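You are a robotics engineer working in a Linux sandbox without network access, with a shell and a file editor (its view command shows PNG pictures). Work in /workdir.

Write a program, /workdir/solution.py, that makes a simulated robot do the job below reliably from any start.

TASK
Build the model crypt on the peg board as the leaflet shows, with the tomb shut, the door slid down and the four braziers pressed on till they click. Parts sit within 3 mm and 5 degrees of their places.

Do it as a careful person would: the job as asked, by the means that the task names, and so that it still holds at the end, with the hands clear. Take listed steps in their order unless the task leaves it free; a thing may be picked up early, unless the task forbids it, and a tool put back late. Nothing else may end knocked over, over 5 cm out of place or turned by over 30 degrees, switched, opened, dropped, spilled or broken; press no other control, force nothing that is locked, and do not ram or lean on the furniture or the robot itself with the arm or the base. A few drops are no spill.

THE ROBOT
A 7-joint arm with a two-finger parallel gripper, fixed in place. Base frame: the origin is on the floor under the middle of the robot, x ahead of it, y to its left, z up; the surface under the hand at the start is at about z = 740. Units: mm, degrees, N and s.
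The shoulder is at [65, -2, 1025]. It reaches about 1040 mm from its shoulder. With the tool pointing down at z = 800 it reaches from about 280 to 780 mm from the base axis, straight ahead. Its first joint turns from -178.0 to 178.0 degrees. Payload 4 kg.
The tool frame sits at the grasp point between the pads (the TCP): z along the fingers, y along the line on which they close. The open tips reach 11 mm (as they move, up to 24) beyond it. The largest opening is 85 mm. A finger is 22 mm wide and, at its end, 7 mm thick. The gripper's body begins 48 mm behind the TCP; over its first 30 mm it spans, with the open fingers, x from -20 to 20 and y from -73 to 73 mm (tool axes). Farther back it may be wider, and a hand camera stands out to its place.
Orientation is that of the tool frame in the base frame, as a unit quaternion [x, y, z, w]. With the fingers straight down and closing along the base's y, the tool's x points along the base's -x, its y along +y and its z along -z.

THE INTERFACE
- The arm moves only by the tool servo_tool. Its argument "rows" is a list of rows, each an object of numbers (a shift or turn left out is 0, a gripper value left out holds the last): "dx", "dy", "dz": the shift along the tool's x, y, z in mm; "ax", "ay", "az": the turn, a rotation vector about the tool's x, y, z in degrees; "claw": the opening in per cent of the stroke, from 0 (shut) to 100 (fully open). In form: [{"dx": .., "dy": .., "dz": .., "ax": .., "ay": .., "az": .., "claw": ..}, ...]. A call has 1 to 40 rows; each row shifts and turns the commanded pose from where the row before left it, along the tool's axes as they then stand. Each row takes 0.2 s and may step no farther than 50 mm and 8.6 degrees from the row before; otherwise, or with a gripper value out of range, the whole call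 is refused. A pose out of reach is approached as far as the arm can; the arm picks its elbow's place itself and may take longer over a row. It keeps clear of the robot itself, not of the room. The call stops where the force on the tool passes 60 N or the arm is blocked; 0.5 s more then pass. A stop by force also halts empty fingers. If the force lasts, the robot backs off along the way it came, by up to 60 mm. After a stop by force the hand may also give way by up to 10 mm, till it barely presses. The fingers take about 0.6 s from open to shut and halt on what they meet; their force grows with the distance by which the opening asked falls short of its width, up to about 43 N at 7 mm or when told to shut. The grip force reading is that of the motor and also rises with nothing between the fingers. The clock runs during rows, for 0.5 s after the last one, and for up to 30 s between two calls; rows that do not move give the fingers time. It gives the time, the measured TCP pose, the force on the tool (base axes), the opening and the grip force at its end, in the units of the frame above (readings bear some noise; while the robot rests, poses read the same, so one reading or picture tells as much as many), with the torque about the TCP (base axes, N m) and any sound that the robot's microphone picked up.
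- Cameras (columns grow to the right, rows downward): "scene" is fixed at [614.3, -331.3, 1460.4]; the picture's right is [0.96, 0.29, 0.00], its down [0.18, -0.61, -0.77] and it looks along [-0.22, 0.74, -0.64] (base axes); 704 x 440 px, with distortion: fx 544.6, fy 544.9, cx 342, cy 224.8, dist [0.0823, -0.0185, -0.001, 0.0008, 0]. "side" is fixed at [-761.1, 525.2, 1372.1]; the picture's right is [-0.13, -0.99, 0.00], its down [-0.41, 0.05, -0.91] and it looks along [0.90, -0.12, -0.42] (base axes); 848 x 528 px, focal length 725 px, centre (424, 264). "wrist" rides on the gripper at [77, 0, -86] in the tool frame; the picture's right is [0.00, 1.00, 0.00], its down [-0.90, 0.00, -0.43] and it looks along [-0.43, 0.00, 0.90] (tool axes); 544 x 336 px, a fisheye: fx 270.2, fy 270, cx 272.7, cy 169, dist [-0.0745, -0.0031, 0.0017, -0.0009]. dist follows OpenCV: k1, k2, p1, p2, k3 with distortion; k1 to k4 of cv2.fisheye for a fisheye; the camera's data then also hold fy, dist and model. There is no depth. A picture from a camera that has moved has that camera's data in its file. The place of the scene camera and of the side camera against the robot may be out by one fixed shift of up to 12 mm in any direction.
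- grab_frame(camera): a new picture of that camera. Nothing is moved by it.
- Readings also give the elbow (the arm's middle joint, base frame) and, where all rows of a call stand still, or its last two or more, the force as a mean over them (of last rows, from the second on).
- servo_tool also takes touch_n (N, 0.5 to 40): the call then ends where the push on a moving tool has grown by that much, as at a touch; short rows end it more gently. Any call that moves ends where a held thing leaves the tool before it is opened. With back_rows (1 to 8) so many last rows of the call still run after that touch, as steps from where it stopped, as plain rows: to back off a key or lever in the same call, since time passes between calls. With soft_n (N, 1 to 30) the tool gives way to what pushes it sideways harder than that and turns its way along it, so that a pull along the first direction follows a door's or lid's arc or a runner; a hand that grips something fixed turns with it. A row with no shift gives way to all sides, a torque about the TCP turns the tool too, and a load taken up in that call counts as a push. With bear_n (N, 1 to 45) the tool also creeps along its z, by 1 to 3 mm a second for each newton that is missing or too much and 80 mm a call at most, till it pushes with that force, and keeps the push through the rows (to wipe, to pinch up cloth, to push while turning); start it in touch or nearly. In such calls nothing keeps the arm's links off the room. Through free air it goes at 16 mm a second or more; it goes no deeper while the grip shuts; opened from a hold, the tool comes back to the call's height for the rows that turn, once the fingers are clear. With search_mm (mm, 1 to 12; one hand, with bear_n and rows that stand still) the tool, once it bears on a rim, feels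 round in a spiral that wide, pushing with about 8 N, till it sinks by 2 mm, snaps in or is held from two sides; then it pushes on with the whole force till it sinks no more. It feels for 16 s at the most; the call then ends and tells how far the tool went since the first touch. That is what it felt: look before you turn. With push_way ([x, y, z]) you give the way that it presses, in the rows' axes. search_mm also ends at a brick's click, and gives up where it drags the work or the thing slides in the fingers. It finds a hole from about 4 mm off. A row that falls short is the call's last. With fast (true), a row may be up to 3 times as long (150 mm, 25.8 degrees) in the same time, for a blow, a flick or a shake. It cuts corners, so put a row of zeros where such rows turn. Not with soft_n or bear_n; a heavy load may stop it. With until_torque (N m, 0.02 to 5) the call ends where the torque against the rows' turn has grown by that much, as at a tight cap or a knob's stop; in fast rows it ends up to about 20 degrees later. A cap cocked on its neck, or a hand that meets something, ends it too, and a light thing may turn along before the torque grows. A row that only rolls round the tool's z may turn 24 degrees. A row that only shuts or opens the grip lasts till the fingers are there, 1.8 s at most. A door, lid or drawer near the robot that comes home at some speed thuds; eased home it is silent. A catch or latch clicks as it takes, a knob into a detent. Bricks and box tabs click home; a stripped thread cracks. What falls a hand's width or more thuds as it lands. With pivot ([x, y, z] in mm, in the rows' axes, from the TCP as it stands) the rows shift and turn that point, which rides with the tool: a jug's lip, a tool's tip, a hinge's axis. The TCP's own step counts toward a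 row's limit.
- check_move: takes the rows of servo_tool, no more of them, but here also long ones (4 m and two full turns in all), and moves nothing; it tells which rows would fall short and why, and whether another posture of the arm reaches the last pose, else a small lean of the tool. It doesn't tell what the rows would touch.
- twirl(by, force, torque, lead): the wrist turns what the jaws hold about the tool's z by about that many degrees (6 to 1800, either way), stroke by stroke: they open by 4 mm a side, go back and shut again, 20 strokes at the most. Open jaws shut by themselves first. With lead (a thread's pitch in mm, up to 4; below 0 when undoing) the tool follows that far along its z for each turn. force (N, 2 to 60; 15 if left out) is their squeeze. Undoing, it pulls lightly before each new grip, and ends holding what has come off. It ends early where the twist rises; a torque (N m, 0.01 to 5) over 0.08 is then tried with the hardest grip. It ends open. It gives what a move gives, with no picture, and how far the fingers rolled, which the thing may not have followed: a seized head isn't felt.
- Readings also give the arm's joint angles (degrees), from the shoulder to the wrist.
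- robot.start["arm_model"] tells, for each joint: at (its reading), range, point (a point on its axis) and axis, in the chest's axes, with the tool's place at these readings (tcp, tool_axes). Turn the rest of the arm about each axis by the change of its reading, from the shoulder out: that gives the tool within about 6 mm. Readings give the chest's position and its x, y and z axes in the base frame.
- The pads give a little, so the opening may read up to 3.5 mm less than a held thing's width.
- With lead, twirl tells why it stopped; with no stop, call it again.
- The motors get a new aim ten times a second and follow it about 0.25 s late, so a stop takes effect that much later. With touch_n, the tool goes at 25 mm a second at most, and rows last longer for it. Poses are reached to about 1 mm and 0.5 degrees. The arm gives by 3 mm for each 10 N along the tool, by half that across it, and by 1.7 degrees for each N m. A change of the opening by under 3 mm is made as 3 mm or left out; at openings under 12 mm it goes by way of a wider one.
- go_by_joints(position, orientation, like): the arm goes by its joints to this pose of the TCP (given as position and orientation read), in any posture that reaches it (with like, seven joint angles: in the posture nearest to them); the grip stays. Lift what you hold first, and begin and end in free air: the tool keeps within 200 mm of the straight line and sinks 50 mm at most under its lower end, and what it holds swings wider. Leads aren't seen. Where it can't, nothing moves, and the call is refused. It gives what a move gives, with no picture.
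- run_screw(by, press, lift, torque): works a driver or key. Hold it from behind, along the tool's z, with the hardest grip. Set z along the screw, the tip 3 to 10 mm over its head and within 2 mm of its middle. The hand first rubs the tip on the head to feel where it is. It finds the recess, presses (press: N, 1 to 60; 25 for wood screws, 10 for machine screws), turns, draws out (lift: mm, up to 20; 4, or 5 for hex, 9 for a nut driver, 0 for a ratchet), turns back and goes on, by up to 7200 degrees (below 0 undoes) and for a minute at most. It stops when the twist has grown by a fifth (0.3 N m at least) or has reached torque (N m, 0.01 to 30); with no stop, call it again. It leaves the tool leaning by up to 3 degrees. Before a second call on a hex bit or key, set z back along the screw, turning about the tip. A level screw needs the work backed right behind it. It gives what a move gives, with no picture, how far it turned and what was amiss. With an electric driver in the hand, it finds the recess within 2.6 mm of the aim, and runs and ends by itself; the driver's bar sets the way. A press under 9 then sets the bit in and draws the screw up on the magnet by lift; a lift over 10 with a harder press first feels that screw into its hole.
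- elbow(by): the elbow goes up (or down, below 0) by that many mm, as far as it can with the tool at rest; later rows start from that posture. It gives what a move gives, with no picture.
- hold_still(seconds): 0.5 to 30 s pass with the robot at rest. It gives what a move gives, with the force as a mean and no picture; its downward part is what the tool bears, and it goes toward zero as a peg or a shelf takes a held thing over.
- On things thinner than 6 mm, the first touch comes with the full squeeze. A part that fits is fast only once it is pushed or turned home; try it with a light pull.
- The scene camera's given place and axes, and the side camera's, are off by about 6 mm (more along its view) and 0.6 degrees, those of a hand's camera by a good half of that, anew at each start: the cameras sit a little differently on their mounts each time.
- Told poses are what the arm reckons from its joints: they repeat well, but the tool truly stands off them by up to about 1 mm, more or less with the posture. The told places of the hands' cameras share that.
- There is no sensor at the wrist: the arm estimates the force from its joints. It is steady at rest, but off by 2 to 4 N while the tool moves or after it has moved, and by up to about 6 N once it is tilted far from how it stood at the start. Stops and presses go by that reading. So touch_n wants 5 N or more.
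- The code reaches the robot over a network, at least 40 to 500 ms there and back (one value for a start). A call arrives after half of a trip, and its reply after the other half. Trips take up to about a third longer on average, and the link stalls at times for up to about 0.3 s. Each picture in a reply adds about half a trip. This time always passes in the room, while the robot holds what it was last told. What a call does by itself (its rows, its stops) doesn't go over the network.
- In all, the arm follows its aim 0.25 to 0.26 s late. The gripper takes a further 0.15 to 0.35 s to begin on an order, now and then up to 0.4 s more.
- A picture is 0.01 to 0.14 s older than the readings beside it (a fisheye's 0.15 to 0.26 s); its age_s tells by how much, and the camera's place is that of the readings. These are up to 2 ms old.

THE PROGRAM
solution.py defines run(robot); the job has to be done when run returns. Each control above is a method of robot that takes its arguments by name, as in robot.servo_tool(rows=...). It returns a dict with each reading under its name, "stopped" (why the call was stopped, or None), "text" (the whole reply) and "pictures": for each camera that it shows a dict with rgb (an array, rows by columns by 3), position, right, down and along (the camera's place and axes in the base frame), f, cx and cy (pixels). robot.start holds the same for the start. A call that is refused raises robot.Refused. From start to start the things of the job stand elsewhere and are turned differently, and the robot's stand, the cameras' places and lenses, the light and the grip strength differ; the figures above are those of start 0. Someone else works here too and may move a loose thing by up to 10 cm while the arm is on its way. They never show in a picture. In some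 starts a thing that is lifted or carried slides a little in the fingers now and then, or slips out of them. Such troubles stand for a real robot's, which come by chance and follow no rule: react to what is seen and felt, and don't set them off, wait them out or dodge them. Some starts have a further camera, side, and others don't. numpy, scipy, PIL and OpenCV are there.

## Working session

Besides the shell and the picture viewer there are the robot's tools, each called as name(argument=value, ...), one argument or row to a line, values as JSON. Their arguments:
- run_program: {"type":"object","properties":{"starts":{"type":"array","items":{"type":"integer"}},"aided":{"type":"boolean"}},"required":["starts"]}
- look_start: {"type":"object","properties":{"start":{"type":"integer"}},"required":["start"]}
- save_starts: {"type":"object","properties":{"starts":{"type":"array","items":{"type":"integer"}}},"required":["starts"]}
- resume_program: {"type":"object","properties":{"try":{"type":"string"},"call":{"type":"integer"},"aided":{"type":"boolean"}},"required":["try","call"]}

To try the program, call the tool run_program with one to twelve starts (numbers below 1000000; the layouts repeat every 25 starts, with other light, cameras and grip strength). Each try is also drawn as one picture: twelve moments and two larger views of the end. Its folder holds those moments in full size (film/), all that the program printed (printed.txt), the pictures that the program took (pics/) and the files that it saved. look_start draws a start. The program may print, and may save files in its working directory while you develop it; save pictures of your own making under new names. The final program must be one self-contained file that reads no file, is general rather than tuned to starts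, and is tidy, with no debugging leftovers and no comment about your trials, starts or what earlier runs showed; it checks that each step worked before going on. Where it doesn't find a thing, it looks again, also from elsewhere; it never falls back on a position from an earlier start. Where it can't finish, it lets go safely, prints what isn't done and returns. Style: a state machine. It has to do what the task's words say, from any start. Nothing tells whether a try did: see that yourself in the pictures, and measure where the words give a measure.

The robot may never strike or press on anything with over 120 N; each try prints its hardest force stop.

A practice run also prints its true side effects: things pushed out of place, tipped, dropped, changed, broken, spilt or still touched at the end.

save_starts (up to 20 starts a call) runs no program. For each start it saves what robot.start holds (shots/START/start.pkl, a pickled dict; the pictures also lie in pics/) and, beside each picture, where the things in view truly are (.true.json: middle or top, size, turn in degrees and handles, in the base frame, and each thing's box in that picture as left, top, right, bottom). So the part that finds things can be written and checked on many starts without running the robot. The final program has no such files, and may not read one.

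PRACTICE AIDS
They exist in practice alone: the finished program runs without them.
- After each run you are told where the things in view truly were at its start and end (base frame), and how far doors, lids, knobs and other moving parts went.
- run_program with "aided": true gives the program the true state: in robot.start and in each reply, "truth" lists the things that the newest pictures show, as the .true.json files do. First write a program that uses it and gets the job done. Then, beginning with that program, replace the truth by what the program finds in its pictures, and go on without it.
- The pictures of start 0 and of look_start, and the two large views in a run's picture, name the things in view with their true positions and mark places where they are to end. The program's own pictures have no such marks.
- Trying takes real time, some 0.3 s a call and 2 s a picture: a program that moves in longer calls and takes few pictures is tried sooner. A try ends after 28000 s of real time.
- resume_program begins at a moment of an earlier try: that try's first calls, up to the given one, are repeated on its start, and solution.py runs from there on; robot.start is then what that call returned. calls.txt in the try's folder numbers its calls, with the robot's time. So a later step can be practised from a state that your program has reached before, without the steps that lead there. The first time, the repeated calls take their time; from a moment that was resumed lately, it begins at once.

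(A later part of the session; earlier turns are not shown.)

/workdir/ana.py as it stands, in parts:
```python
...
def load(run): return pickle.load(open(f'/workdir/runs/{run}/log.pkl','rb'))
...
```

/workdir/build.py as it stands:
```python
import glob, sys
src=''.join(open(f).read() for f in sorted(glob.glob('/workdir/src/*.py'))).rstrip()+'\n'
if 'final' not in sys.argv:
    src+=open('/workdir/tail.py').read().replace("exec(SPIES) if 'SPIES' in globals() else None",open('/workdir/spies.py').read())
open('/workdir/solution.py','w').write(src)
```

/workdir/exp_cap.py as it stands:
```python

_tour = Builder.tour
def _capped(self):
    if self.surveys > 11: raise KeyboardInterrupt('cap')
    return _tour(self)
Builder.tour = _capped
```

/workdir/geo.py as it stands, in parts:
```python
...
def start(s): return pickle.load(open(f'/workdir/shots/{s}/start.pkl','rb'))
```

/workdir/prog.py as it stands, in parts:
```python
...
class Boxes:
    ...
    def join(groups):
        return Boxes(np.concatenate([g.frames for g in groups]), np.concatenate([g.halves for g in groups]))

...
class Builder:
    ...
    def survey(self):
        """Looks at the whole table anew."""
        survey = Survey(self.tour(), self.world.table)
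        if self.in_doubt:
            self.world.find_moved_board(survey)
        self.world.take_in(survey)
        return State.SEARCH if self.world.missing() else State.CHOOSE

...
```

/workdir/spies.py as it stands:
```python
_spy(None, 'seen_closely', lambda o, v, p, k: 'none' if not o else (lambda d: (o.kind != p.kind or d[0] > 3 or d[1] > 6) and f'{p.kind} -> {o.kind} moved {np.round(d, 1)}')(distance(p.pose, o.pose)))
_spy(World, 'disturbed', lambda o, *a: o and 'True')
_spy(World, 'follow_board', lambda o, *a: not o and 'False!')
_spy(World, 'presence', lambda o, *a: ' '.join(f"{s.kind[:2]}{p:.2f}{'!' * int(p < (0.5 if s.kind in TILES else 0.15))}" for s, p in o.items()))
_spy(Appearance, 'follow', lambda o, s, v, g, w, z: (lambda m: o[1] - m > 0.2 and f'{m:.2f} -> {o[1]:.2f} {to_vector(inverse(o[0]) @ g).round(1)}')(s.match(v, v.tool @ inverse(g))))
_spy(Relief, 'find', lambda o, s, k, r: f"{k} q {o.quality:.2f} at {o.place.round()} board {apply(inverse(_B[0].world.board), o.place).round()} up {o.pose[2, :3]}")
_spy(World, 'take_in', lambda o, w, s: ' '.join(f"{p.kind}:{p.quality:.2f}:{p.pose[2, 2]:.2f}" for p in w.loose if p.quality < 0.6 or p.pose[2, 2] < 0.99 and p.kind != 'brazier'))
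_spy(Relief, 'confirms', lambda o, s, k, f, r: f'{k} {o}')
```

run_program(
  starts=[107,117,101,104,112,114,119,121],
  aided=false,
)

```text
start 107: the program ran to its end; ended at 778 s after 359 calls; force stops 0; side effects: none; picture: runs/025_start107/film.png
truly, at the start (base frame, mm): peg board middle [448.0, 392.0, 752.0], turned -45.0 degrees; pegged floor tile middle [483.0, 126.0, 749.0], turned -103.0 degrees; crypt wall tile middle [400.0, 569.0, 771.0], turned -172.0 degrees; crypt wall tile middle [207.0, 499.0, 771.0], turned 53.0 degrees; crypt wall tile middle [773.0, 304.0, 771.0], turned 29.0 degrees; grooved doorway tile middle [594.0, 150.0, 766.0], turned 115.0 degrees; crypt corner tile middle [328.0, 632.0, 777.0], turned -11.0 degrees; crypt corner tile middle [648.0, 286.0, 777.0], turned 94.0 degrees; crypt corner tile middle [387.0, 243.0, 777.0], turned 33.0 degrees; crypt corner tile middle [161.0, 401.0, 777.0], turned -158.0 degrees; model tomb middle [508.0, 525.0, 749.0], turned 167.0 degrees; tomb lid middle [503.0, 243.0, 746.0], turned -61.0 degrees; model plank door middle [326.0, 479.0, 769.0], turned -69.0 degrees; model brazier middle [301.0, 564.0, 749.0], turned -46.0 degrees; model brazier middle [339.0, 180.0, 749.0], turned 142.0 degrees; model brazier middle [253.0, 447.0, 749.0], turned -127.0 degrees
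truly, at the end (base frame, mm): peg board middle [448.0, 392.0, 752.0], turned -45.0 degrees; pegged floor tile middle [453.0, 396.0, 763.0], turned -45.0 degrees; crypt wall tile middle [490.0, 433.0, 785.0], turned -45.0 degrees; crypt wall tile middle [416.0, 433.0, 785.0], turned 45.0 degrees; crypt wall tile middle [489.0, 359.0, 785.0], turned -136.0 degrees; grooved doorway tile middle [416.0, 359.0, 780.0], turned 135.0 degrees; crypt corner tile middle [453.0, 469.0, 791.0], turned -45.0 degrees; crypt corner tile middle [452.0, 323.0, 791.0], turned 135.0 degrees; crypt corner tile middle [526.0, 396.0, 791.0], turned -137.0 degrees; crypt corner tile middle [379.0, 396.0, 791.0], turned 45.0 degrees; model tomb middle [453.0, 397.0, 776.0], turned -45.0 degrees; tomb lid middle [453.0, 397.0, 788.0], turned -45.0 degrees; model plank door middle [401.0, 345.0, 792.0], turned 135.0 degrees; model brazier middle [452.0, 299.0, 836.0], turned -43.0 degrees; model brazier middle [355.0, 396.0, 836.0], turned -177.0 degrees; model brazier middle [453.0, 493.0, 836.0], turned -40.0 degrees
The crypt is built.

start 117: the program ran to its end; ended at 920 s after 413 calls; force stops 0; side effects: none; picture: runs/025_start117/film.png
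truly, at the start (base frame, mm): peg board middle [627.0, 229.0, 752.0], turned -49.0 degrees; pegged floor tile middle [811.0, 73.0, 749.0], turned 90.0 degrees; crypt wall tile middle [493.0, 352.0, 771.0], turned -54.0 degrees; crypt wall tile middle [463.0, 587.0, 771.0], turned 82.0 degrees; crypt wall tile middle [931.0, 203.0, 771.0], turned -36.0 degrees; grooved doorway tile middle [660.0, -76.0, 766.0], turned -96.0 degrees; crypt corner tile middle [288.0, 347.0, 777.0], turned -113.0 degrees; crypt corner tile middle [676.0, 60.0, 777.0], turned -167.0 degrees; crypt corner tile middle [550.0, 29.0, 777.0], turned 31.0 degrees; crypt corner tile middle [392.0, 508.0, 777.0], turned 23.0 degrees; model tomb middle [320.0, 221.0, 749.0], turned 162.0 degrees; tomb lid middle [445.0, 181.0, 746.0], turned -175.0 degrees; model plank door middle [431.0, 298.0, 769.0], turned -63.0 degrees; model brazier middle [512.0, 499.0, 749.0], turned -178.0 degrees; model brazier middle [552.0, 391.0, 749.0], turned -179.0 degrees; model brazier middle [779.0, 182.0, 749.0], turned 168.0 degrees
truly, at the end (base frame, mm): peg board middle [627.0, 229.0, 752.0], turned -49.0 degrees; pegged floor tile middle [631.0, 233.0, 763.0], turned -49.0 degrees; crypt wall tile middle [670.0, 268.0, 785.0], turned -48.0 degrees; crypt wall tile middle [596.0, 272.0, 785.0], turned 42.0 degrees; crypt wall tile middle [666.0, 195.0, 785.0], turned -138.0 degrees; grooved doorway tile middle [592.0, 199.0, 780.0], turned 132.0 degrees; crypt corner tile middle [558.0, 237.0, 791.0], turned 42.0 degrees; crypt corner tile middle [704.0, 229.0, 791.0], turned -137.0 degrees; crypt corner tile middle [627.0, 160.0, 791.0], turned 131.0 degrees; crypt corner tile middle [635.0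, 306.0, 791.0], turned -49.0 degrees; model tomb middle [631.0, 233.0, 776.0], turned 131.0 degrees; tomb lid middle [631.0, 233.0, 788.0], turned 131.0 degrees; model plank door middle [576.0, 185.0, 792.0], turned -48.0 degrees; model brazier middle [625.0, 137.0, 836.0], turned -66.0 degrees; model brazier middle [637.0, 330.0, 836.0], turned -68.0 degrees; model brazier middle [728.0, 228.0, 836.0], turned -109.0 degrees
The crypt is built.

start 101: the program ran to its end; ended at 863 s after 399 calls; force stops 0; side effects: none; picture: runs/025_start101/film.png
truly, at the start (base frame, mm): peg board middle [608.0, 287.0, 752.0], turned -33.0 degrees; pegged floor tile middle [920.0, 173.0, 749.0], turned -132.0 degrees; crypt wall tile middle [375.0, 234.0, 771.0], turned -166.0 degrees; crypt wall tile middle [395.0, 430.0, 771.0], turned 113.0 degrees; crypt wall tile middle [666.0, 41.0, 771.0], turned 144.0 degrees; grooved doorway tile middle [477.0, 131.0, 766.0], turned 24.0 degrees; crypt corner tile middle [554.0, 606.0, 777.0], turned 120.0 degrees; crypt corner tile middle [812.0, 186.0, 777.0], turned 93.0 degrees; crypt corner tile middle [729.0, -3.0, 777.0], turned 39.0 degrees; crypt corner tile middle [539.0, 469.0, 777.0], turned 134.0 degrees; model tomb middle [441.0, 573.0, 749.0], turned 137.0 degrees; tomb lid middle [554.0, 52.0, 746.0], turned -110.0 degrees; model plank door middle [431.0, 336.0, 769.0], turned -77.0 degrees; model brazier middle [578.0, 105.0, 749.0], turned 100.0 degrees; model brazier middle [325.0, 348.0, 749.0], turned 163.0 degrees; model brazier middle [734.0, 131.0, 749.0], turned -57.0 degrees
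truly, at the end (base frame, mm): peg board middle [608.0, 287.0, 752.0], turned -33.0 degrees; pegged floor tile middle [611.0, 292.0, 763.0], turned -33.0 degrees; crypt wall tile middle [640.0, 335.0, 785.0], turned -33.0 degrees; crypt wall tile middle [568.0, 320.0, 785.0], turned 57.0 degrees; crypt wall tile middle [655.0, 264.0, 785.0], turned -123.0 degrees; grooved doorway tile middle [583.0, 249.0, 780.0], turned 147.0 degrees; crypt corner tile middle [684.0, 307.0, 791.0], turned -123.0 degrees; crypt corner tile middle [627.0, 221.0, 791.0], turned 147.0 degrees; crypt corner tile middle [540.0, 276.0, 791.0], turned 58.0 degrees; crypt corner tile middle [596.0, 363.0, 791.0], turned -33.0 degrees; model tomb middle [611.0, 292.0, 776.0], turned 147.0 degrees; tomb lid middle [612.0, 292.0, 788.0], turned -33.0 degrees; model plank door middle [572.0, 232.0, 792.0], turned 148.0 degrees; model brazier middle [517.0, 271.0, 836.0], turned -100.0 degrees; model brazier middle [591.0, 387.0, 836.0], turned -82.0 degrees; model brazier middle [632.0, 197.0, 836.0], turned -67.0 degrees
The crypt is built.

start 104: the program ran to its end; ended at 795 s after 341 calls; force stops 0; side effects: none; picture: runs/025_start104/film.png
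truly, at the start (base frame, mm): peg board middle [474.0, 219.0, 752.0], turned -144.0 degrees; pegged floor tile middle [792.0, 140.0, 749.0], turned -117.0 degrees; crypt wall tile middle [517.0, 451.0, 771.0], turned -50.0 degrees; crypt wall tile middle [295.0, 449.0, 771.0], turned 174.0 degrees; crypt wall tile middle [688.0, 115.0, 771.0], turned -151.0 degrees; grooved doorway tile middle [511.0, 9.0, 766.0], turned 139.0 degrees; crypt corner tile middle [334.0, 581.0, 777.0], turned -1.0 degrees; crypt corner tile middle [713.0, 239.0, 777.0], turned -32.0 degrees; crypt corner tile middle [608.0, -72.0, 777.0], turned -74.0 degrees; crypt corner tile middle [393.0, 473.0, 777.0], turned -77.0 degrees; model tomb middle [253.0, 343.0, 749.0], turned -131.0 degrees; tomb lid middle [556.0, 75.0, 746.0], turned 163.0 degrees; model plank door middle [365.0, 367.0, 769.0], turned -34.0 degrees; model brazier middle [554.0, 356.0, 749.0], turned 50.0 degrees; model brazier middle [681.0, 25.0, 749.0], turned -9.0 degrees; model brazier middle [386.0, 88.0, 749.0], turned 59.0 degrees
truly, at the end (base frame, mm): peg board middle [474.0, 219.0, 752.0], turned -144.0 degrees; pegged floor tile middle [477.0, 214.0, 763.0], turned -144.0 degrees; crypt wall tile middle [435.0, 184.0, 785.0], turned 126.0 degrees; crypt wall tile middle [520.0, 244.0, 785.0], turned -54.0 degrees; crypt wall tile middle [508.0, 172.0, 785.0], turned -144.0 degrees; grooved doorway tile middle [447.0, 257.0, 780.0], turned 36.0 degrees; crypt corner tile middle [405.0, 226.0, 791.0], turned 35.0 degrees; crypt corner tile middle [465.0, 141.0, 791.0], turned 126.0 degrees; crypt corner tile middle [550.0, 202.0, 791.0], turned -144.0 degrees; crypt corner tile middle [489.0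, 287.0, 791.0], turned -54.0 degrees; model tomb middle [477.0, 214.0, 776.0], turned 36.0 degrees; tomb lid middle [477.0, 215.0, 788.0], turned -145.0 degrees; model plank door middle [436.0, 273.0, 792.0], turned 36.0 degrees; model brazier middle [462.0, 118.0, 836.0], turned -107.0 degrees; model brazier middle [574.0, 199.0, 836.0], turned -112.0 degrees; model brazier middle [382.0, 230.0, 836.0], turned -31.0 degrees
The crypt is built.

start 112: the program ran to its end; ended at 1082 s after 464 calls; force stops 0; side effects: none; picture: runs/025_start112/film.png
truly, at the start (base frame, mm): peg board middle [553.0, 255.0, 752.0], turned -50.0 degrees; pegged floor tile middle [643.0, -45.0, 749.0], turned 158.0 degrees; crypt wall tile middle [381.0, 630.0, 771.0], turned 27.0 degrees; crypt wall tile middle [336.0, 206.0, 771.0], turned 132.0 degrees; crypt wall tile middle [929.0, 239.0, 771.0], turned -49.0 degrees; grooved doorway tile middle [865.0, 198.0, 766.0], turned 41.0 degrees; crypt corner tile middle [299.0, 450.0, 777.0], turned 152.0 degrees; crypt corner tile middle [751.0, 188.0, 777.0], turned -127.0 degrees; crypt corner tile middle [538.0, 44.0, 777.0], turned -137.0 degrees; crypt corner tile middle [256.0, 339.0, 777.0], turned 59.0 degrees; model tomb middle [448.0, 117.0, 749.0], turned -176.0 degrees; tomb lid middle [720.0, 127.0, 746.0], turned -129.0 degrees; model plank door middle [431.0, 419.0, 769.0], turned -12.0 degrees; model brazier middle [613.0, 394.0, 749.0], turned -145.0 degrees; model brazier middle [613.0, 49.0, 749.0], turned 150.0 degrees; model brazier middle [650.0, 130.0, 749.0], turned 164.0 degrees
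truly, at the end (base frame, mm): peg board middle [553.0, 255.0, 752.0], turned -50.0 degrees; pegged floor tile middle [557.0, 259.0, 763.0], turned -50.0 degrees; crypt wall tile middle [597.0, 293.0, 785.0], turned -50.0 degrees; crypt wall tile middle [524.0, 299.0, 785.0], turned 40.0 degrees; crypt wall tile middle [590.0, 219.0, 785.0], turned -141.0 degrees; grooved doorway tile middle [517.0, 226.0, 780.0], turned 129.0 degrees; crypt corner tile middle [484.0, 266.0, 791.0], turned 39.0 degrees; crypt corner tile middle [630.0, 252.0, 791.0], turned -140.0 degrees; crypt corner tile middle [564.0, 332.0, 791.0], turned -50.0 degrees; crypt corner tile middle [550.0, 186.0, 791.0], turned 131.0 degrees; model tomb middle [557.0, 260.0, 776.0], turned 130.0 degrees; tomb lid middle [557.0, 260.0, 788.0], turned -50.0 degrees; model plank door middle [502.0, 215.0, 792.0], turned 129.0 degrees; model brazier middle [654.0, 250.0, 836.0], turned -68.0 degrees; model brazier middle [460.0, 268.0, 836.0], turned -61.0 degrees; model brazier middle [566.0, 356.0, 836.0], turned -43.0 degrees
The crypt is built.

start 114: the program ran to its end; ended at 939 s after 387 calls; force stops 0; side effects: none; picture: runs/025_start114/film.png
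truly, at the start (base frame, mm): peg board middle [503.0, 315.0, 752.0], turned -45.0 degrees; pegged floor tile middle [603.0, 129.0, 749.0], turned 20.0 degrees; crypt wall tile middle [382.0, 612.0, 771.0], turned -161.0 degrees; crypt wall tile middle [414.0, 430.0, 771.0], turned -138.0 degrees; crypt wall tile middle [672.0, 226.0, 771.0], turned 17.0 degrees; grooved doorway tile middle [420.0, 157.0, 766.0], turned 177.0 degrees; crypt corner tile middle [454.0, 558.0, 777.0], turned 144.0 degrees; crypt corner tile middle [734.0, 295.0, 777.0], turned -83.0 degrees; crypt corner tile middle [709.0, 110.0, 777.0], turned -155.0 degrees; crypt corner tile middle [352.0, 484.0, 777.0], turned 133.0 degrees; model tomb middle [191.0, 399.0, 749.0], turned 21.0 degrees; tomb lid middle [604.0, -5.0, 746.0], turned 111.0 degrees; model plank door middle [349.0, 378.0, 769.0], turned -49.0 degrees; model brazier middle [294.0, 315.0, 749.0], turned 139.0 degrees; model brazier middle [579.0, 456.0, 749.0], turned 81.0 degrees; model brazier middle [521.0, 40.0, 749.0], turned -12.0 degrees
truly, at the end (base frame, mm): peg board middle [502.0, 314.0, 752.0], turned -45.0 degrees; pegged floor tile middle [506.0, 318.0, 763.0], turned -44.0 degrees; crypt wall tile middle [543.0, 282.0, 785.0], turned -135.0 degrees; crypt wall tile middle [542.0, 355.0, 785.0], turned -44.0 degrees; crypt wall tile middle [469.0, 355.0, 785.0], turned 47.0 degrees; grooved doorway tile middle [469.0, 281.0, 780.0], turned 135.0 degrees; crypt corner tile middle [433.0, 318.0, 791.0], turned 46.0 degrees; crypt corner tile middle [579.0, 319.0, 791.0], turned -135.0 degrees; crypt corner tile middle [505.0, 392.0, 791.0], turned -44.0 degrees; crypt corner tile middle [506.0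, 245.0, 791.0], turned 136.0 degrees; model tomb middle [507.0, 319.0, 776.0], turned -44.0 degrees; tomb lid middle [507.0, 319.0, 788.0], turned 136.0 degrees; model plank door middle [455.0, 267.0, 792.0], turned -45.0 degrees; model brazier middle [409.0, 318.0, 836.0], turned 168.0 degrees; model brazier middle [603.0, 319.0, 836.0], turned -86.0 degrees; model brazier middle [507.0, 221.0, 836.0], turned -81.0 degrees
The crypt is built.

start 119: the program ran to its end; ended at 1053 s after 424 calls; force stops 0; side effects: none; picture: runs/025_start119/film.png
truly, at the start (base frame, mm): peg board middle [539.0, 353.0, 752.0], turned -46.0 degrees; pegged floor tile middle [799.0, 226.0, 749.0], turned -30.0 degrees; crypt wall tile middle [456.0, 548.0, 771.0], turned -89.0 degrees; crypt wall tile middle [423.0, 467.0, 771.0], turned -48.0 degrees; crypt wall tile middle [628.0, 21.0, 771.0], turned 109.0 degrees; grooved doorway tile middle [680.0, 248.0, 766.0], turned 108.0 degrees; crypt corner tile middle [373.0, 597.0, 777.0], turned -81.0 degrees; crypt corner tile middle [739.0, 324.0, 777.0], turned 90.0 degrees; crypt corner tile middle [729.0, 164.0, 777.0], turned -119.0 degrees; crypt corner tile middle [389.0, 270.0, 777.0], turned -171.0 degrees; model tomb middle [252.0, 493.0, 749.0], turned 34.0 degrees; tomb lid middle [569.0, 91.0, 746.0], turned -140.0 degrees; model plank door middle [351.0, 388.0, 769.0], turned -43.0 degrees; model brazier middle [475.0, 159.0, 749.0], turned 119.0 degrees; model brazier middle [325.0, 322.0, 749.0], turned -34.0 degrees; model brazier middle [702.0, 101.0, 749.0], turned -144.0 degrees
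truly, at the end (base frame, mm): peg board middle [539.0, 353.0, 752.0], turned -46.0 degrees; pegged floor tile middle [544.0, 357.0, 763.0], turned -47.0 degrees; crypt wall tile middle [580.0, 319.0, 785.0], turned -136.0 degrees; crypt wall tile middle [508.0, 395.0, 785.0], turned 44.0 degrees; crypt wall tile middle [581.0, 393.0, 785.0], turned -46.0 degrees; grooved doorway tile middle [507.0, 321.0, 780.0], turned 134.0 degrees; crypt corner tile middle [617.0, 355.0, 791.0], turned -137.0 degrees; crypt corner tile middle [542.0, 284.0, 791.0], turned 133.0 degrees; crypt corner tile middle [471.0, 358.0, 791.0], turned 45.0 degrees; crypt corner tile middle [545.0, 430.0, 791.0], turned -46.0 degrees; model tomb middle [544.0, 357.0, 776.0], turned -47.0 degrees; tomb lid middle [543.0, 357.0, 788.0], turned -47.0 degrees; model plank door middle [493.0, 308.0, 792.0], turned -46.0 degrees; model brazier middle [447.0, 358.0, 836.0], turned 171.0 degrees; model brazier middle [545.0, 454.0, 836.0], turned -94.0 degrees; model brazier middle [541.0, 260.0, 836.0], turned -100.0 degrees
The crypt is built.

start 121: the program ran to its end; ended at 1772 s after 711 calls; force stops 0; side effects: none; picture: runs/025_start121/film.png
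truly, at the start (base frame, mm): peg board middle [555.0, 454.0, 752.0], turned 41.0 degrees; pegged floor tile middle [719.0, 306.0, 749.0], turned 48.0 degrees; crypt wall tile middle [298.0, 563.0, 771.0], turned 136.0 degrees; crypt wall tile middle [290.0, 418.0, 771.0], turned -71.0 degrees; crypt wall tile middle [711.0, 166.0, 771.0], turned 149.0 degrees; grooved doorway tile middle [501.0, 282.0, 766.0], turned -46.0 degrees; crypt corner tile middle [473.0, 678.0, 777.0], turned 161.0 degrees; crypt corner tile middle [787.0, 393.0, 777.0], turned -33.0 degrees; crypt corner tile middle [592.0, 164.0, 777.0], turned -166.0 degrees; crypt corner tile middle [425.0, 598.0, 777.0], turned -3.0 degrees; model tomb middle [349.0, 670.0, 749.0], turned 131.0 degrees; tomb lid middle [380.0, 369.0, 746.0], turned -128.0 degrees; model plank door middle [352.0, 488.0, 769.0], turned -12.0 degrees; model brazier middle [343.0, 321.0, 749.0], turned 10.0 degrees; model brazier middle [626.0, 264.0, 749.0], turned -68.0 degrees; model brazier middle [518.0, 198.0, 749.0], turned -87.0 degrees
truly, at the end (base frame, mm): peg board middle [554.0, 451.0, 752.0], turned 41.0 degrees; pegged floor tile middle [551.0, 456.0, 763.0], turned 41.0 degrees; crypt wall tile middle [517.0, 495.0, 785.0], turned 41.0 degrees; crypt wall tile middle [511.0, 422.0, 785.0], turned 131.0 degrees; crypt wall tile middle [590.0, 489.0, 785.0], turned -49.0 degrees; grooved doorway tile middle [584.0, 416.0, 780.0], turned -140.0 degrees; crypt corner tile middle [556.0, 529.0, 791.0], turned -51.0 degrees; crypt corner tile middle [624.0, 450.0, 791.0], turned -139.0 degrees; crypt corner tile middle [546.0, 383.0, 791.0], turned 131.0 degrees; crypt corner tile middle [478.0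, 461.0, 791.0], turned 41.0 degrees; model tomb middle [551.0, 456.0, 776.0], turned 41.0 degrees; tomb lid middle [551.0, 455.0, 788.0], turned 41.0 degrees; model plank door middle [597.0, 401.0, 792.0], turned -141.0 degrees; model brazier middle [648.0, 449.0, 836.0], turned -83.0 degrees; model brazier middle [454.0, 463.0, 836.0], turned 164.0 degrees; model brazier middle [558.0, 553.0, 836.0], turned 23.0 degrees
The crypt is built.
```

View /workdir/runs/025_start121/film.png

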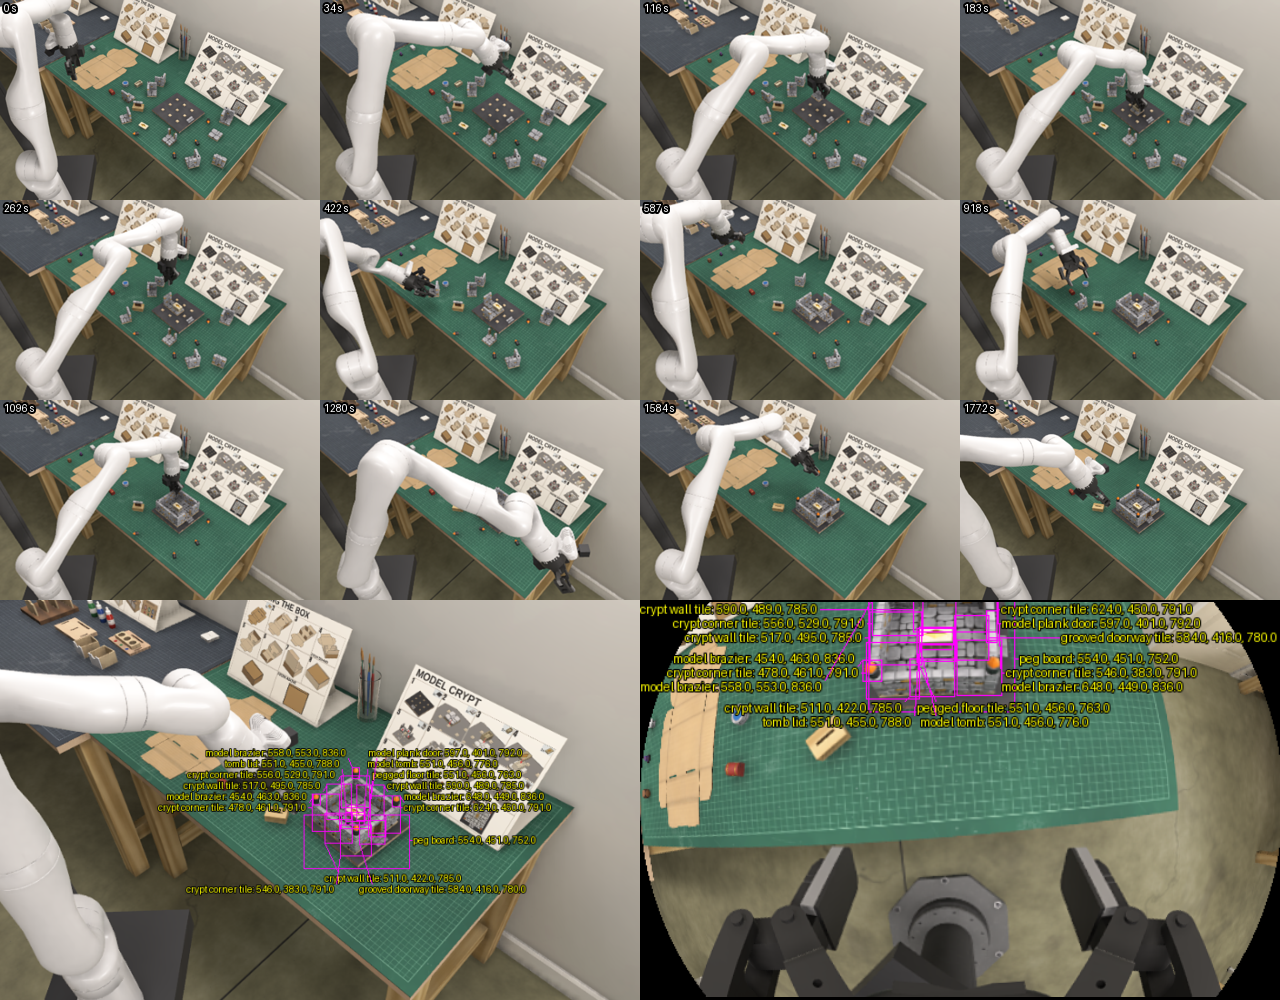

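```bash
cd /workdir; ls runs/025_start121 runs/025_start121/film; ls runs/025_start121/pics | wc -l; ls runs/025_start121/pics | tail -4; cat runs/025_start121/printed.txt; head -3 runs/025_start121/calls.txt; grep -c . runs/025*/calls.txt
```

```text
runs/025_start121:
calls.txt
film
film.png
pics
printed.txt
solution.py

runs/025_start121/film:
00_0s.png
01_34s.png
02_116s.png
03_183s.png
04_262s.png
05_422s.png
06_587s.png
07_918s.png
08_1096s.png
09_1280s.png
10_1584s.png
11_1772s.png
508
768_wrist.json
768_wrist.png
770_wrist.json
770_wrist.png
The crypt is built.
1 5.6 s go_by_joints
2 5.9 s grab_frame
3 8.3 s servo_tool
runs/025_start101/calls.txt:399
runs/025_start104/calls.txt:341
runs/025_start107/calls.txt:359
runs/025_start112/calls.txt:464
runs/025_start114/calls.txt:387
runs/025_start117/calls.txt:413
runs/025_start119/calls.txt:424
runs/025_start121/calls.txt:711
```

```bash
cd /workdir; cat > /tmp/s1.py <<'E'
import sys,glob,json,numpy as np,cv2
for run in sys.argv[1:]:
    J=sorted(glob.glob(f'/workdir/runs/{run}/pics/*_wrist.json'),key=lambda n:int(n.split('/')[-1].split('_')[0]))
    P=[(int(j.split('/')[-1].split('_')[0]),np.array(json.load(open(j))['position'])) for j in J]
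    s=''.join('S' if abs(p[2]-1155)<12 else 'r' if abs(p[2]-1024)<8 else '.' for n,p in P)
    import re
    print(run,re.sub(r'S{12,}',lambda m:f'[survey@{P[m.start()][0]}]',s))
E
python /tmp/s1.py $(ls runs | grep ^025); cat runs/025_start121/pics/770_wrist.json; cat runs/025_start121/calls.txt | awk '{print $4}' | sort | uniq -c
```

```text
025_start101 .[survey@3].......[survey@63].....................................................................................................
025_start104 .[survey@3]...................................................................................................
025_start107 .[survey@3].....................................................................................................
025_start112 .[survey@3]...............................r.r........[survey@193]................................................[survey@412]...........................
025_start114 .[survey@3].....................................................................................................[survey@391]rrrrrrrrr
025_start117 .[survey@3].........................[survey@131].......................................................................................
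025_start119 [survey@0]............................................[survey@198].......[survey@253].................r.........................................
025_start121 .[survey@3]..................................[survey@161].........................[survey@275]..............r.r..[survey@383]r...........[survey@453].......r..........[survey@549].................................[survey@696]...................
{"position": [576.2, 347.0, 986.3], "right": [-0.9757, -0.2192, -0.0002], "down": [-0.1982, 0.8817, 0.4283], "along": [-0.0938, 0.4179, -0.9036], "f": 270.2, "cx": 272.7, "cy": 169.0, "fy": 270.0, "dist": [-0.0745, -0.0031, 0.0017, -0.0009], "model": "fisheye", "age_s": 0.192}      7 go_by_joints
    251 grab_frame
    453 servo_tool
```

```bash
cd /workdir; cp solution.py final_v6.py; python build.py; cat exp_cap.py >> solution.py; sed -i 's/self.surveys > 11/self.surveys > 14/' solution.py; python -c "import solution"
```

```text
(no output)
```

run_program(
  starts=[121,114,131,133,140,143,145,134],
  aided=true,
)

```text
start 121: the program ran to its end; ended at 2392 s after 958 calls; force stops 0; side effects: crypt corner on the floor; picture: runs/026_start121/film.png
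truly, at the start (base frame, mm): peg board middle [555.0, 454.0, 752.0], turned 41.0 degrees; pegged floor tile middle [719.0, 306.0, 749.0], turned 48.0 degrees; crypt wall tile middle [298.0, 563.0, 771.0], turned 136.0 degrees; crypt wall tile middle [290.0, 418.0, 771.0], turned -71.0 degrees; crypt wall tile middle [711.0, 166.0, 771.0], turned 149.0 degrees; grooved doorway tile middle [501.0, 282.0, 766.0], turned -46.0 degrees; crypt corner tile middle [473.0, 678.0, 777.0], turned 161.0 degrees; crypt corner tile middle [787.0, 393.0, 777.0], turned -33.0 degrees; crypt corner tile middle [592.0, 164.0, 777.0], turned -166.0 degrees; crypt corner tile middle [425.0, 598.0, 777.0], turned -3.0 degrees; model tomb middle [349.0, 670.0, 749.0], turned 131.0 degrees; tomb lid middle [380.0, 369.0, 746.0], turned -128.0 degrees; model plank door middle [352.0, 488.0, 769.0], turned -12.0 degrees; model brazier middle [343.0, 321.0, 749.0], turned 10.0 degrees; model brazier middle [626.0, 264.0, 749.0], turned -68.0 degrees; model brazier middle [518.0, 198.0, 749.0], turned -87.0 degrees
truly, at the end (base frame, mm): peg board middle [555.0, 454.0, 752.0], turned 41.0 degrees; pegged floor tile middle [552.0, 458.0, 763.0], turned 41.0 degrees; crypt wall tile middle [518.0, 497.0, 785.0], turned 40.0 degrees; crypt wall tile middle [513.0, 424.0, 785.0], turned 131.0 degrees; crypt wall tile middle [591.0, 492.0, 785.0], turned -49.0 degrees; grooved doorway tile middle [586.0, 419.0, 780.0], turned -139.0 degrees; crypt corner tile middle [625.0, 453.0, 791.0], turned -139.0 degrees; crypt corner tile middle [305.0, 420.0, 25.0], turned -43.0 degrees; crypt corner tile middle [547.0, 385.0, 791.0], turned 131.0 degrees; crypt corner tile middle [479.0,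 463.0, 791.0], turned 41.0 degrees; model tomb middle [552.0, 458.0, 776.0], turned 40.0 degrees; tomb lid middle [553.0, 458.0, 788.0], turned -140.0 degrees; model plank door middle [352.0, 488.0, 769.0], turned -12.0 degrees; model brazier middle [343.0, 321.0, 749.0], turned 10.0 degrees; model brazier middle [626.0, 264.0, 749.0], turned -68.0 degrees; model brazier middle [518.0, 198.0, 749.0], turned -87.0 degrees
Not in place: 1 x corner, 1 x door, 4 x brazier
t 2391.6 surveys 11 tries 52 mishaps 4

start 114: the program ran to its end; ended at 902 s after 382 calls; force stops 0; side effects: none; picture: runs/026_start114/film.png
truly, at the start (base frame, mm): peg board middle [503.0, 315.0, 752.0], turned -45.0 degrees; pegged floor tile middle [603.0, 129.0, 749.0], turned 20.0 degrees; crypt wall tile middle [382.0, 612.0, 771.0], turned -161.0 degrees; crypt wall tile middle [414.0, 430.0, 771.0], turned -138.0 degrees; crypt wall tile middle [672.0, 226.0, 771.0], turned 17.0 degrees; grooved doorway tile middle [420.0, 157.0, 766.0], turned 177.0 degrees; crypt corner tile middle [454.0, 558.0, 777.0], turned 144.0 degrees; crypt corner tile middle [734.0, 295.0, 777.0], turned -83.0 degrees; crypt corner tile middle [709.0, 110.0, 777.0], turned -155.0 degrees; crypt corner tile middle [352.0, 484.0, 777.0], turned 133.0 degrees; model tomb middle [191.0, 399.0, 749.0], turned 21.0 degrees; tomb lid middle [604.0, -5.0, 746.0], turned 111.0 degrees; model plank door middle [349.0, 378.0, 769.0], turned -49.0 degrees; model brazier middle [294.0, 315.0, 749.0], turned 139.0 degrees; model brazier middle [579.0, 456.0, 749.0], turned 81.0 degrees; model brazier middle [521.0, 40.0, 749.0], turned -12.0 degrees
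truly, at the end (base frame, mm): peg board middle [501.0, 313.0, 752.0], turned -45.0 degrees; pegged floor tile middle [506.0, 317.0, 763.0], turned -45.0 degrees; crypt wall tile middle [543.0, 281.0, 785.0], turned -135.0 degrees; crypt wall tile middle [542.0, 354.0, 785.0], turned -45.0 degrees; crypt wall tile middle [469.0, 354.0, 785.0], turned 45.0 degrees; grooved doorway tile middle [469.0, 280.0, 780.0], turned 137.0 degrees; crypt corner tile middle [432.0, 317.0, 791.0], turned 46.0 degrees; crypt corner tile middle [579.0, 318.0, 791.0], turned -135.0 degrees; crypt corner tile middle [505.0, 391.0, 791.0], turned -46.0 degrees; crypt corner tile middle [506.0, 244.0, 791.0], turned 136.0 degrees; model tomb middle [506.0, 318.0, 776.0], turned -45.0 degrees; tomb lid middle [506.0, 318.0, 788.0], turned 135.0 degrees; model plank door middle [456.0, 266.0, 792.0], turned 137.0 degrees; model brazier middle [408.0, 317.0, 836.0], turned -44.0 degrees; model brazier middle [603.0, 318.0, 836.0], turned -68.0 degrees; model brazier middle [506.0, 220.0, 836.0], turned -102.0 degrees
The crypt is built.
t 902.0 surveys 2 tries 20 mishaps 0

start 131: the program ran to its end; ended at 1617 s after 645 calls; force stops 0; side effects: none; picture: runs/026_start131/film.png
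truly, at the start (base frame, mm): peg board middle [488.0, 394.0, 752.0], turned -47.0 degrees; pegged floor tile middle [527.0, 88.0, 749.0], turned 139.0 degrees; crypt wall tile middle [388.0, 698.0, 771.0], turned 66.0 degrees; crypt wall tile middle [407.0, 526.0, 771.0], turned -140.0 degrees; crypt wall tile middle [746.0, 211.0, 771.0], turned 17.0 degrees; grooved doorway tile middle [676.0, 150.0, 766.0], turned 121.0 degrees; crypt corner tile middle [456.0, 593.0, 777.0], turned -78.0 degrees; crypt corner tile middle [702.0, 316.0, 777.0], turned 117.0 degrees; crypt corner tile middle [609.0, 223.0, 777.0], turned 92.0 degrees; crypt corner tile middle [454.0, 171.0, 777.0], turned 19.0 degrees; model tomb middle [258.0, 544.0, 749.0], turned -134.0 degrees; tomb lid middle [831.0, 252.0, 746.0], turned -39.0 degrees; model plank door middle [298.0, 465.0, 769.0], turned -41.0 degrees; model brazier middle [364.0, 270.0, 749.0], turned -122.0 degrees; model brazier middle [225.0, 449.0, 749.0], turned 89.0 degrees; model brazier middle [271.0, 398.0, 749.0], turned -58.0 degrees
truly, at the end (base frame, mm): peg board middle [488.0, 393.0, 752.0], turned -47.0 degrees; pegged floor tile middle [492.0, 397.0, 763.0], turned -47.0 degrees; crypt wall tile middle [528.0, 359.0, 785.0], turned -137.0 degrees; crypt wall tile middle [530.0, 433.0, 785.0], turned -47.0 degrees; crypt wall tile middle [457.0, 435.0, 785.0], turned 44.0 degrees; grooved doorway tile middle [454.0, 362.0, 780.0], turned 133.0 degrees; crypt corner tile middle [565.0, 394.0, 791.0], turned -137.0 degrees; crypt corner tile middle [489.0, 324.0, 791.0], turned 132.0 degrees; crypt corner tile middle [419.0, 400.0, 791.0], turned 43.0 degrees; crypt corner tile middle [495.0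, 471.0, 791.0], turned -47.0 degrees; model tomb middle [493.0, 397.0, 776.0], turned 133.0 degrees; tomb lid middle [493.0, 398.0, 788.0], turned 133.0 degrees; model plank door middle [558.0, 41.0, 744.0], turned -120.0 degrees; model brazier middle [364.0, 270.0, 749.0], turned -122.0 degrees; model brazier middle [225.0, 449.0, 749.0], turned 89.0 degrees; model brazier middle [271.0, 398.0, 749.0], turned -58.0 degrees
Not in place: 1 x door, 4 x brazier
t 1616.9 surveys 3 tries 38 mishaps 4

start 133: the program ran to its end; ended at 1110 s after 515 calls; force stops 0; side effects: none; picture: runs/026_start133/film.png
truly, at the start (base frame, mm): peg board middle [401.0, 347.0, 752.0], turned -135.0 degrees; pegged floor tile middle [561.0, 94.0, 749.0], turned -151.0 degrees; crypt wall tile middle [305.0, 530.0, 771.0], turned -86.0 degrees; crypt wall tile middle [419.0, 578.0, 771.0], turned 172.0 degrees; crypt wall tile middle [770.0, 307.0, 771.0], turned -162.0 degrees; grooved doorway tile middle [578.0, 294.0, 766.0], turned 18.0 degrees; crypt corner tile middle [434.0, 788.0, 777.0], turned 92.0 degrees; crypt corner tile middle [532.0, 183.0, 777.0], turned 76.0 degrees; crypt corner tile middle [661.0, 185.0, 777.0], turned -142.0 degrees; crypt corner tile middle [246.0, 688.0, 777.0], turned 63.0 degrees; model tomb middle [165.0, 473.0, 749.0], turned -58.0 degrees; tomb lid middle [510.0, 453.0, 746.0], turned -95.0 degrees; model plank door middle [243.0, 490.0, 769.0], turned -43.0 degrees; model brazier middle [181.0, 532.0, 749.0], turned -73.0 degrees; model brazier middle [376.0, 144.0, 749.0], turned 36.0 degrees; model brazier middle [283.0, 261.0, 749.0], turned -83.0 degrees
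truly, at the end (base frame, mm): peg board middle [401.0, 347.0, 752.0], turned -135.0 degrees; pegged floor tile middle [405.0, 343.0, 763.0], turned -134.0 degrees; crypt wall tile middle [442.0, 307.0, 785.0], turned -135.0 degrees; crypt wall tile middle [441.0, 380.0, 785.0], turned -44.0 degrees; crypt wall tile middle [369.0, 306.0, 785.0], turned 135.0 degrees; grooved doorway tile middle [368.0, 379.0, 780.0], turned 45.0 degrees; crypt corner tile middle [406.0, 270.0, 791.0], turned 135.0 degrees; crypt corner tile middle [478.0, 343.0, 791.0], turned -135.0 degrees; crypt corner tile middle [405.0, 417.0, 791.0], turned -44.0 degrees; crypt corner tile middle [331.0, 342.0, 791.0], turned 46.0 degrees; model tomb middle [405.0, 343.0, 776.0], turned -134.0 degrees; tomb lid middle [406.0, 343.0, 788.0], turned 46.0 degrees; model plank door middle [354.0, 393.0, 792.0], turned 45.0 degrees; model brazier middle [406.0, 246.0, 836.0], turned -47.0 degrees; model brazier middle [502.0, 343.0, 836.0], turned -101.0 degrees; model brazier middle [308.0, 342.0, 836.0], turned 174.0 degrees
The crypt is built.
t 1109.5 surveys 3 tries 29 mishaps 2

start 140: the program ran to its end; ended at 800 s after 373 calls; force stops 0; side effects: none; picture: runs/026_start140/film.png
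truly, at the start (base frame, mm): peg board middle [413.0, 356.0, 752.0], turned -45.0 degrees; pegged floor tile middle [492.0, 190.0, 749.0], turned 23.0 degrees; crypt wall tile middle [318.0, 669.0, 771.0], turned -152.0 degrees; crypt wall tile middle [216.0, 339.0, 771.0], turned 89.0 degrees; crypt wall tile middle [654.0, 222.0, 771.0], turned 32.0 degrees; grooved doorway tile middle [603.0, 159.0, 766.0], turned 106.0 degrees; crypt corner tile middle [215.0, 657.0, 777.0], turned -143.0 degrees; crypt corner tile middle [597.0, 292.0, 777.0], turned -91.0 degrees; crypt corner tile middle [404.0, 91.0, 777.0], turned -40.0 degrees; crypt corner tile middle [269.0, 574.0, 777.0], turned 127.0 degrees; model tomb middle [182.0, 418.0, 749.0], turned -156.0 degrees; tomb lid middle [519.0, 36.0, 746.0], turned 153.0 degrees; model plank door middle [227.0, 471.0, 769.0], turned -42.0 degrees; model brazier middle [143.0, 375.0, 749.0], turned -71.0 degrees; model brazier middle [124.0, 471.0, 749.0], turned 73.0 degrees; model brazier middle [273.0, 236.0, 749.0], turned 166.0 degrees
truly, at the end (base frame, mm): peg board middle [413.0, 356.0, 752.0], turned -45.0 degrees; pegged floor tile middle [418.0, 361.0, 763.0], turned -45.0 degrees; crypt wall tile middle [454.0, 324.0, 785.0], turned -135.0 degrees; crypt wall tile middle [454.0, 397.0, 785.0], turned -45.0 degrees; crypt wall tile middle [381.0, 397.0, 785.0], turned 44.0 degrees; grooved doorway tile middle [381.0, 324.0, 780.0], turned 135.0 degrees; crypt corner tile middle [417.0, 287.0, 791.0], turned 135.0 degrees; crypt corner tile middle [417.0, 434.0, 791.0], turned -45.0 degrees; crypt corner tile middle [491.0, 361.0, 791.0], turned -135.0 degrees; crypt corner tile middle [344.0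, 361.0, 791.0], turned 44.0 degrees; model tomb middle [418.0, 361.0, 776.0], turned 135.0 degrees; tomb lid middle [418.0, 361.0, 788.0], turned -45.0 degrees; model plank door middle [366.0, 310.0, 792.0], turned 135.0 degrees; model brazier middle [417.0, 458.0, 836.0], turned 173.0 degrees; model brazier middle [515.0, 361.0, 836.0], turned 113.0 degrees; model brazier middle [320.0, 361.0, 836.0], turned 170.0 degrees
The crypt is built.
t 800.1 surveys 2 tries 21 mishaps 0

start 143: the program ran to its end; ended at 794 s after 334 calls; force stops 0; side effects: none; picture: runs/026_start143/film.png
truly, at the start (base frame, mm): peg board middle [466.0, 356.0, 752.0], turned -39.0 degrees; pegged floor tile middle [542.0, 188.0, 749.0], turned 61.0 degrees; crypt wall tile middle [460.0, 716.0, 771.0], turned -43.0 degrees; crypt wall tile middle [419.0, 631.0, 771.0], turned 69.0 degrees; crypt wall tile middle [742.0, 264.0, 771.0], turned 15.0 degrees; grooved doorway tile middle [579.0, 49.0, 766.0], turned 173.0 degrees; crypt corner tile middle [306.0, 686.0, 777.0], turned 154.0 degrees; crypt corner tile middle [648.0, 329.0, 777.0], turned 142.0 degrees; crypt corner tile middle [668.0, 174.0, 777.0], turned 145.0 degrees; crypt corner tile middle [235.0, 473.0, 777.0], turned -59.0 degrees; model tomb middle [276.0, 546.0, 749.0], turned 141.0 degrees; tomb lid middle [605.0, 258.0, 746.0], turned 90.0 degrees; model plank door middle [312.0, 423.0, 769.0], turned -45.0 degrees; model brazier middle [262.0, 276.0, 749.0], turned -80.0 degrees; model brazier middle [424.0, 547.0, 749.0], turned 69.0 degrees; model brazier middle [199.0, 391.0, 749.0], turned -65.0 degrees
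truly, at the end (base frame, mm): peg board middle [466.0, 356.0, 752.0], turned -39.0 degrees; pegged floor tile middle [470.0, 361.0, 763.0], turned -39.0 degrees; crypt wall tile middle [511.0, 328.0, 785.0], turned -128.0 degrees; crypt wall tile middle [503.0, 401.0, 785.0], turned -39.0 degrees; crypt wall tile middle [430.0, 392.0, 785.0], turned 51.0 degrees; grooved doorway tile middle [438.0, 320.0, 780.0], turned 142.0 degrees; crypt corner tile middle [543.0, 368.0, 791.0], turned -129.0 degrees; crypt corner tile middle [478.0, 288.0, 791.0], turned 143.0 degrees; crypt corner tile middle [397.0, 352.0, 791.0], turned 50.0 degrees; crypt corner tile middle [462.0, 434.0, 791.0], turned -39.0 degrees; model tomb middle [470.0, 361.0, 776.0], turned 141.0 degrees; tomb lid middle [471.0, 361.0, 788.0], turned 141.0 degrees; model plank door middle [426.0, 304.0, 792.0], turned -39.0 degrees; model brazier middle [373.0, 350.0, 836.0], turned -33.0 degrees; model brazier middle [481.0, 264.0, 836.0], turned -94.0 degrees; model brazier middle [459.0, 457.0, 836.0], turned 148.0 degrees
The crypt is built.
t 793.5 surveys 1 tries 21 mishaps 0

start 145: the program ran to its end; ended at 864 s after 361 calls; force stops 0; side effects: none; picture: runs/026_start145/film.png
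truly, at the start (base frame, mm): peg board middle [570.0, 375.0, 752.0], turned -32.0 degrees; pegged floor tile middle [526.0, 156.0, 749.0], turned 38.0 degrees; crypt wall tile middle [367.0, 529.0, 771.0], turned 135.0 degrees; crypt wall tile middle [317.0, 466.0, 771.0], turned 25.0 degrees; crypt wall tile middle [660.0, 112.0, 771.0], turned -120.0 degrees; grooved doorway tile middle [874.0, 307.0, 766.0], turned 172.0 degrees; crypt corner tile middle [342.0, 671.0, 777.0], turned 176.0 degrees; crypt corner tile middle [677.0, 221.0, 777.0], turned 0.0 degrees; crypt corner tile middle [828.0, 211.0, 777.0], turned 145.0 degrees; crypt corner tile middle [303.0, 336.0, 777.0], turned 114.0 degrees; model tomb middle [393.0, 264.0, 749.0], turned -36.0 degrees; tomb lid middle [419.0, 224.0, 746.0], turned -55.0 degrees; model plank door middle [399.0, 433.0, 769.0], turned -37.0 degrees; model brazier middle [428.0, 580.0, 749.0], turned -50.0 degrees; model brazier middle [502.0, 233.0, 749.0], turned 103.0 degrees; model brazier middle [356.0, 395.0, 749.0], turned 74.0 degrees
truly, at the end (base frame, mm): peg board middle [570.0, 375.0, 752.0], turned -32.0 degrees; pegged floor tile middle [573.0, 380.0, 763.0], turned -33.0 degrees; crypt wall tile middle [529.0, 407.0, 785.0], turned 58.0 degrees; crypt wall tile middle [601.0, 423.0, 785.0], turned -32.0 degrees; crypt wall tile middle [617.0, 351.0, 785.0], turned -122.0 degrees; grooved doorway tile middle [545.0, 336.0, 780.0], turned 147.0 degrees; crypt corner tile middle [589.0, 308.0, 791.0], turned 148.0 degrees; crypt corner tile middle [557.0, 451.0, 791.0], turned -31.0 degrees; crypt corner tile middle [645.0, 396.0, 791.0], turned -122.0 degrees; crypt corner tile middle [501.0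, 364.0, 791.0], turned 57.0 degrees; model tomb middle [573.0, 380.0, 776.0], turned -33.0 degrees; tomb lid middle [573.0, 381.0, 788.0], turned -33.0 degrees; model plank door middle [534.0, 319.0, 792.0], turned 147.0 degrees; model brazier middle [668.0, 401.0, 836.0], turned -70.0 degrees; model brazier middle [478.0, 358.0, 836.0], turned 170.0 degrees; model brazier middle [595.0, 285.0, 836.0], turned -90.0 degrees
The crypt is built.
t 864.2 surveys 1 tries 21 mishaps 0

start 134: the program ran to its end; ended at 1394 s after 689 calls; force stops 0; side effects: crypt doorway on the floor; picture: runs/026_start134/film.png
truly, at the start (base frame, mm): peg board middle [523.0, 385.0, 752.0], turned -53.0 degrees; pegged floor tile middle [601.0, 146.0, 749.0], turned 10.0 degrees; crypt wall tile middle [394.0, 663.0, 771.0], turned -141.0 degrees; crypt wall tile middle [432.0, 254.0, 771.0], turned 30.0 degrees; crypt wall tile middle [720.0, 175.0, 771.0], turned 128.0 degrees; grooved doorway tile middle [668.0, 87.0, 766.0], turned -145.0 degrees; crypt corner tile middle [414.0, 517.0, 777.0], turned -96.0 degrees; crypt corner tile middle [772.0, 275.0, 777.0], turned 21.0 degrees; crypt corner tile middle [648.0, 282.0, 777.0], turned 103.0 degrees; crypt corner tile middle [261.0, 563.0, 777.0], turned -148.0 degrees; model tomb middle [238.0, 379.0, 749.0], turned 77.0 degrees; tomb lid middle [588.0, 24.0, 746.0], turned -67.0 degrees; model plank door middle [336.0, 308.0, 769.0], turned -47.0 degrees; model brazier middle [463.0, 100.0, 749.0], turned -170.0 degrees; model brazier middle [254.0, 277.0, 749.0], turned 124.0 degrees; model brazier middle [592.0, 240.0, 749.0], turned 180.0 degrees
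truly, at the end (base frame, mm): peg board middle [523.0, 385.0, 752.0], turned -53.0 degrees; pegged floor tile middle [527.0, 389.0, 763.0], turned -53.0 degrees; crypt wall tile middle [559.0, 347.0, 785.0], turned -143.0 degrees; crypt wall tile middle [496.0, 430.0, 785.0], turned 38.0 degrees; crypt wall tile middle [568.0, 420.0, 785.0], turned -52.0 degrees; grooved doorway tile middle [842.0, -444.0, 25.0], turned -157.0 degrees; crypt corner tile middle [414.0, 517.0, 777.0], turned -96.0 degrees; crypt corner tile middle [772.0, 275.0, 777.0], turned 21.0 degrees; crypt corner tile middle [648.0, 282.0, 777.0], turned 103.0 degrees; crypt corner tile middle [261.0, 563.0, 777.0], turned -148.0 degrees; model tomb middle [528.0, 389.0, 776.0], turned -53.0 degrees; tomb lid middle [528.0, 389.0, 788.0], turned -53.0 degrees; model plank door middle [336.0, 308.0, 769.0], turned -47.0 degrees; model brazier middle [463.0, 100.0, 749.0], turned -170.0 degrees; model brazier middle [254.0, 277.0, 749.0], turned 124.0 degrees; model brazier middle [592.0, 240.0, 749.0], turned 180.0 degrees
Not in place: 1 x doorway, 4 x corner, 1 x door, 4 x brazier
t 1394.4 surveys 8 tries 39 mishaps 2
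```

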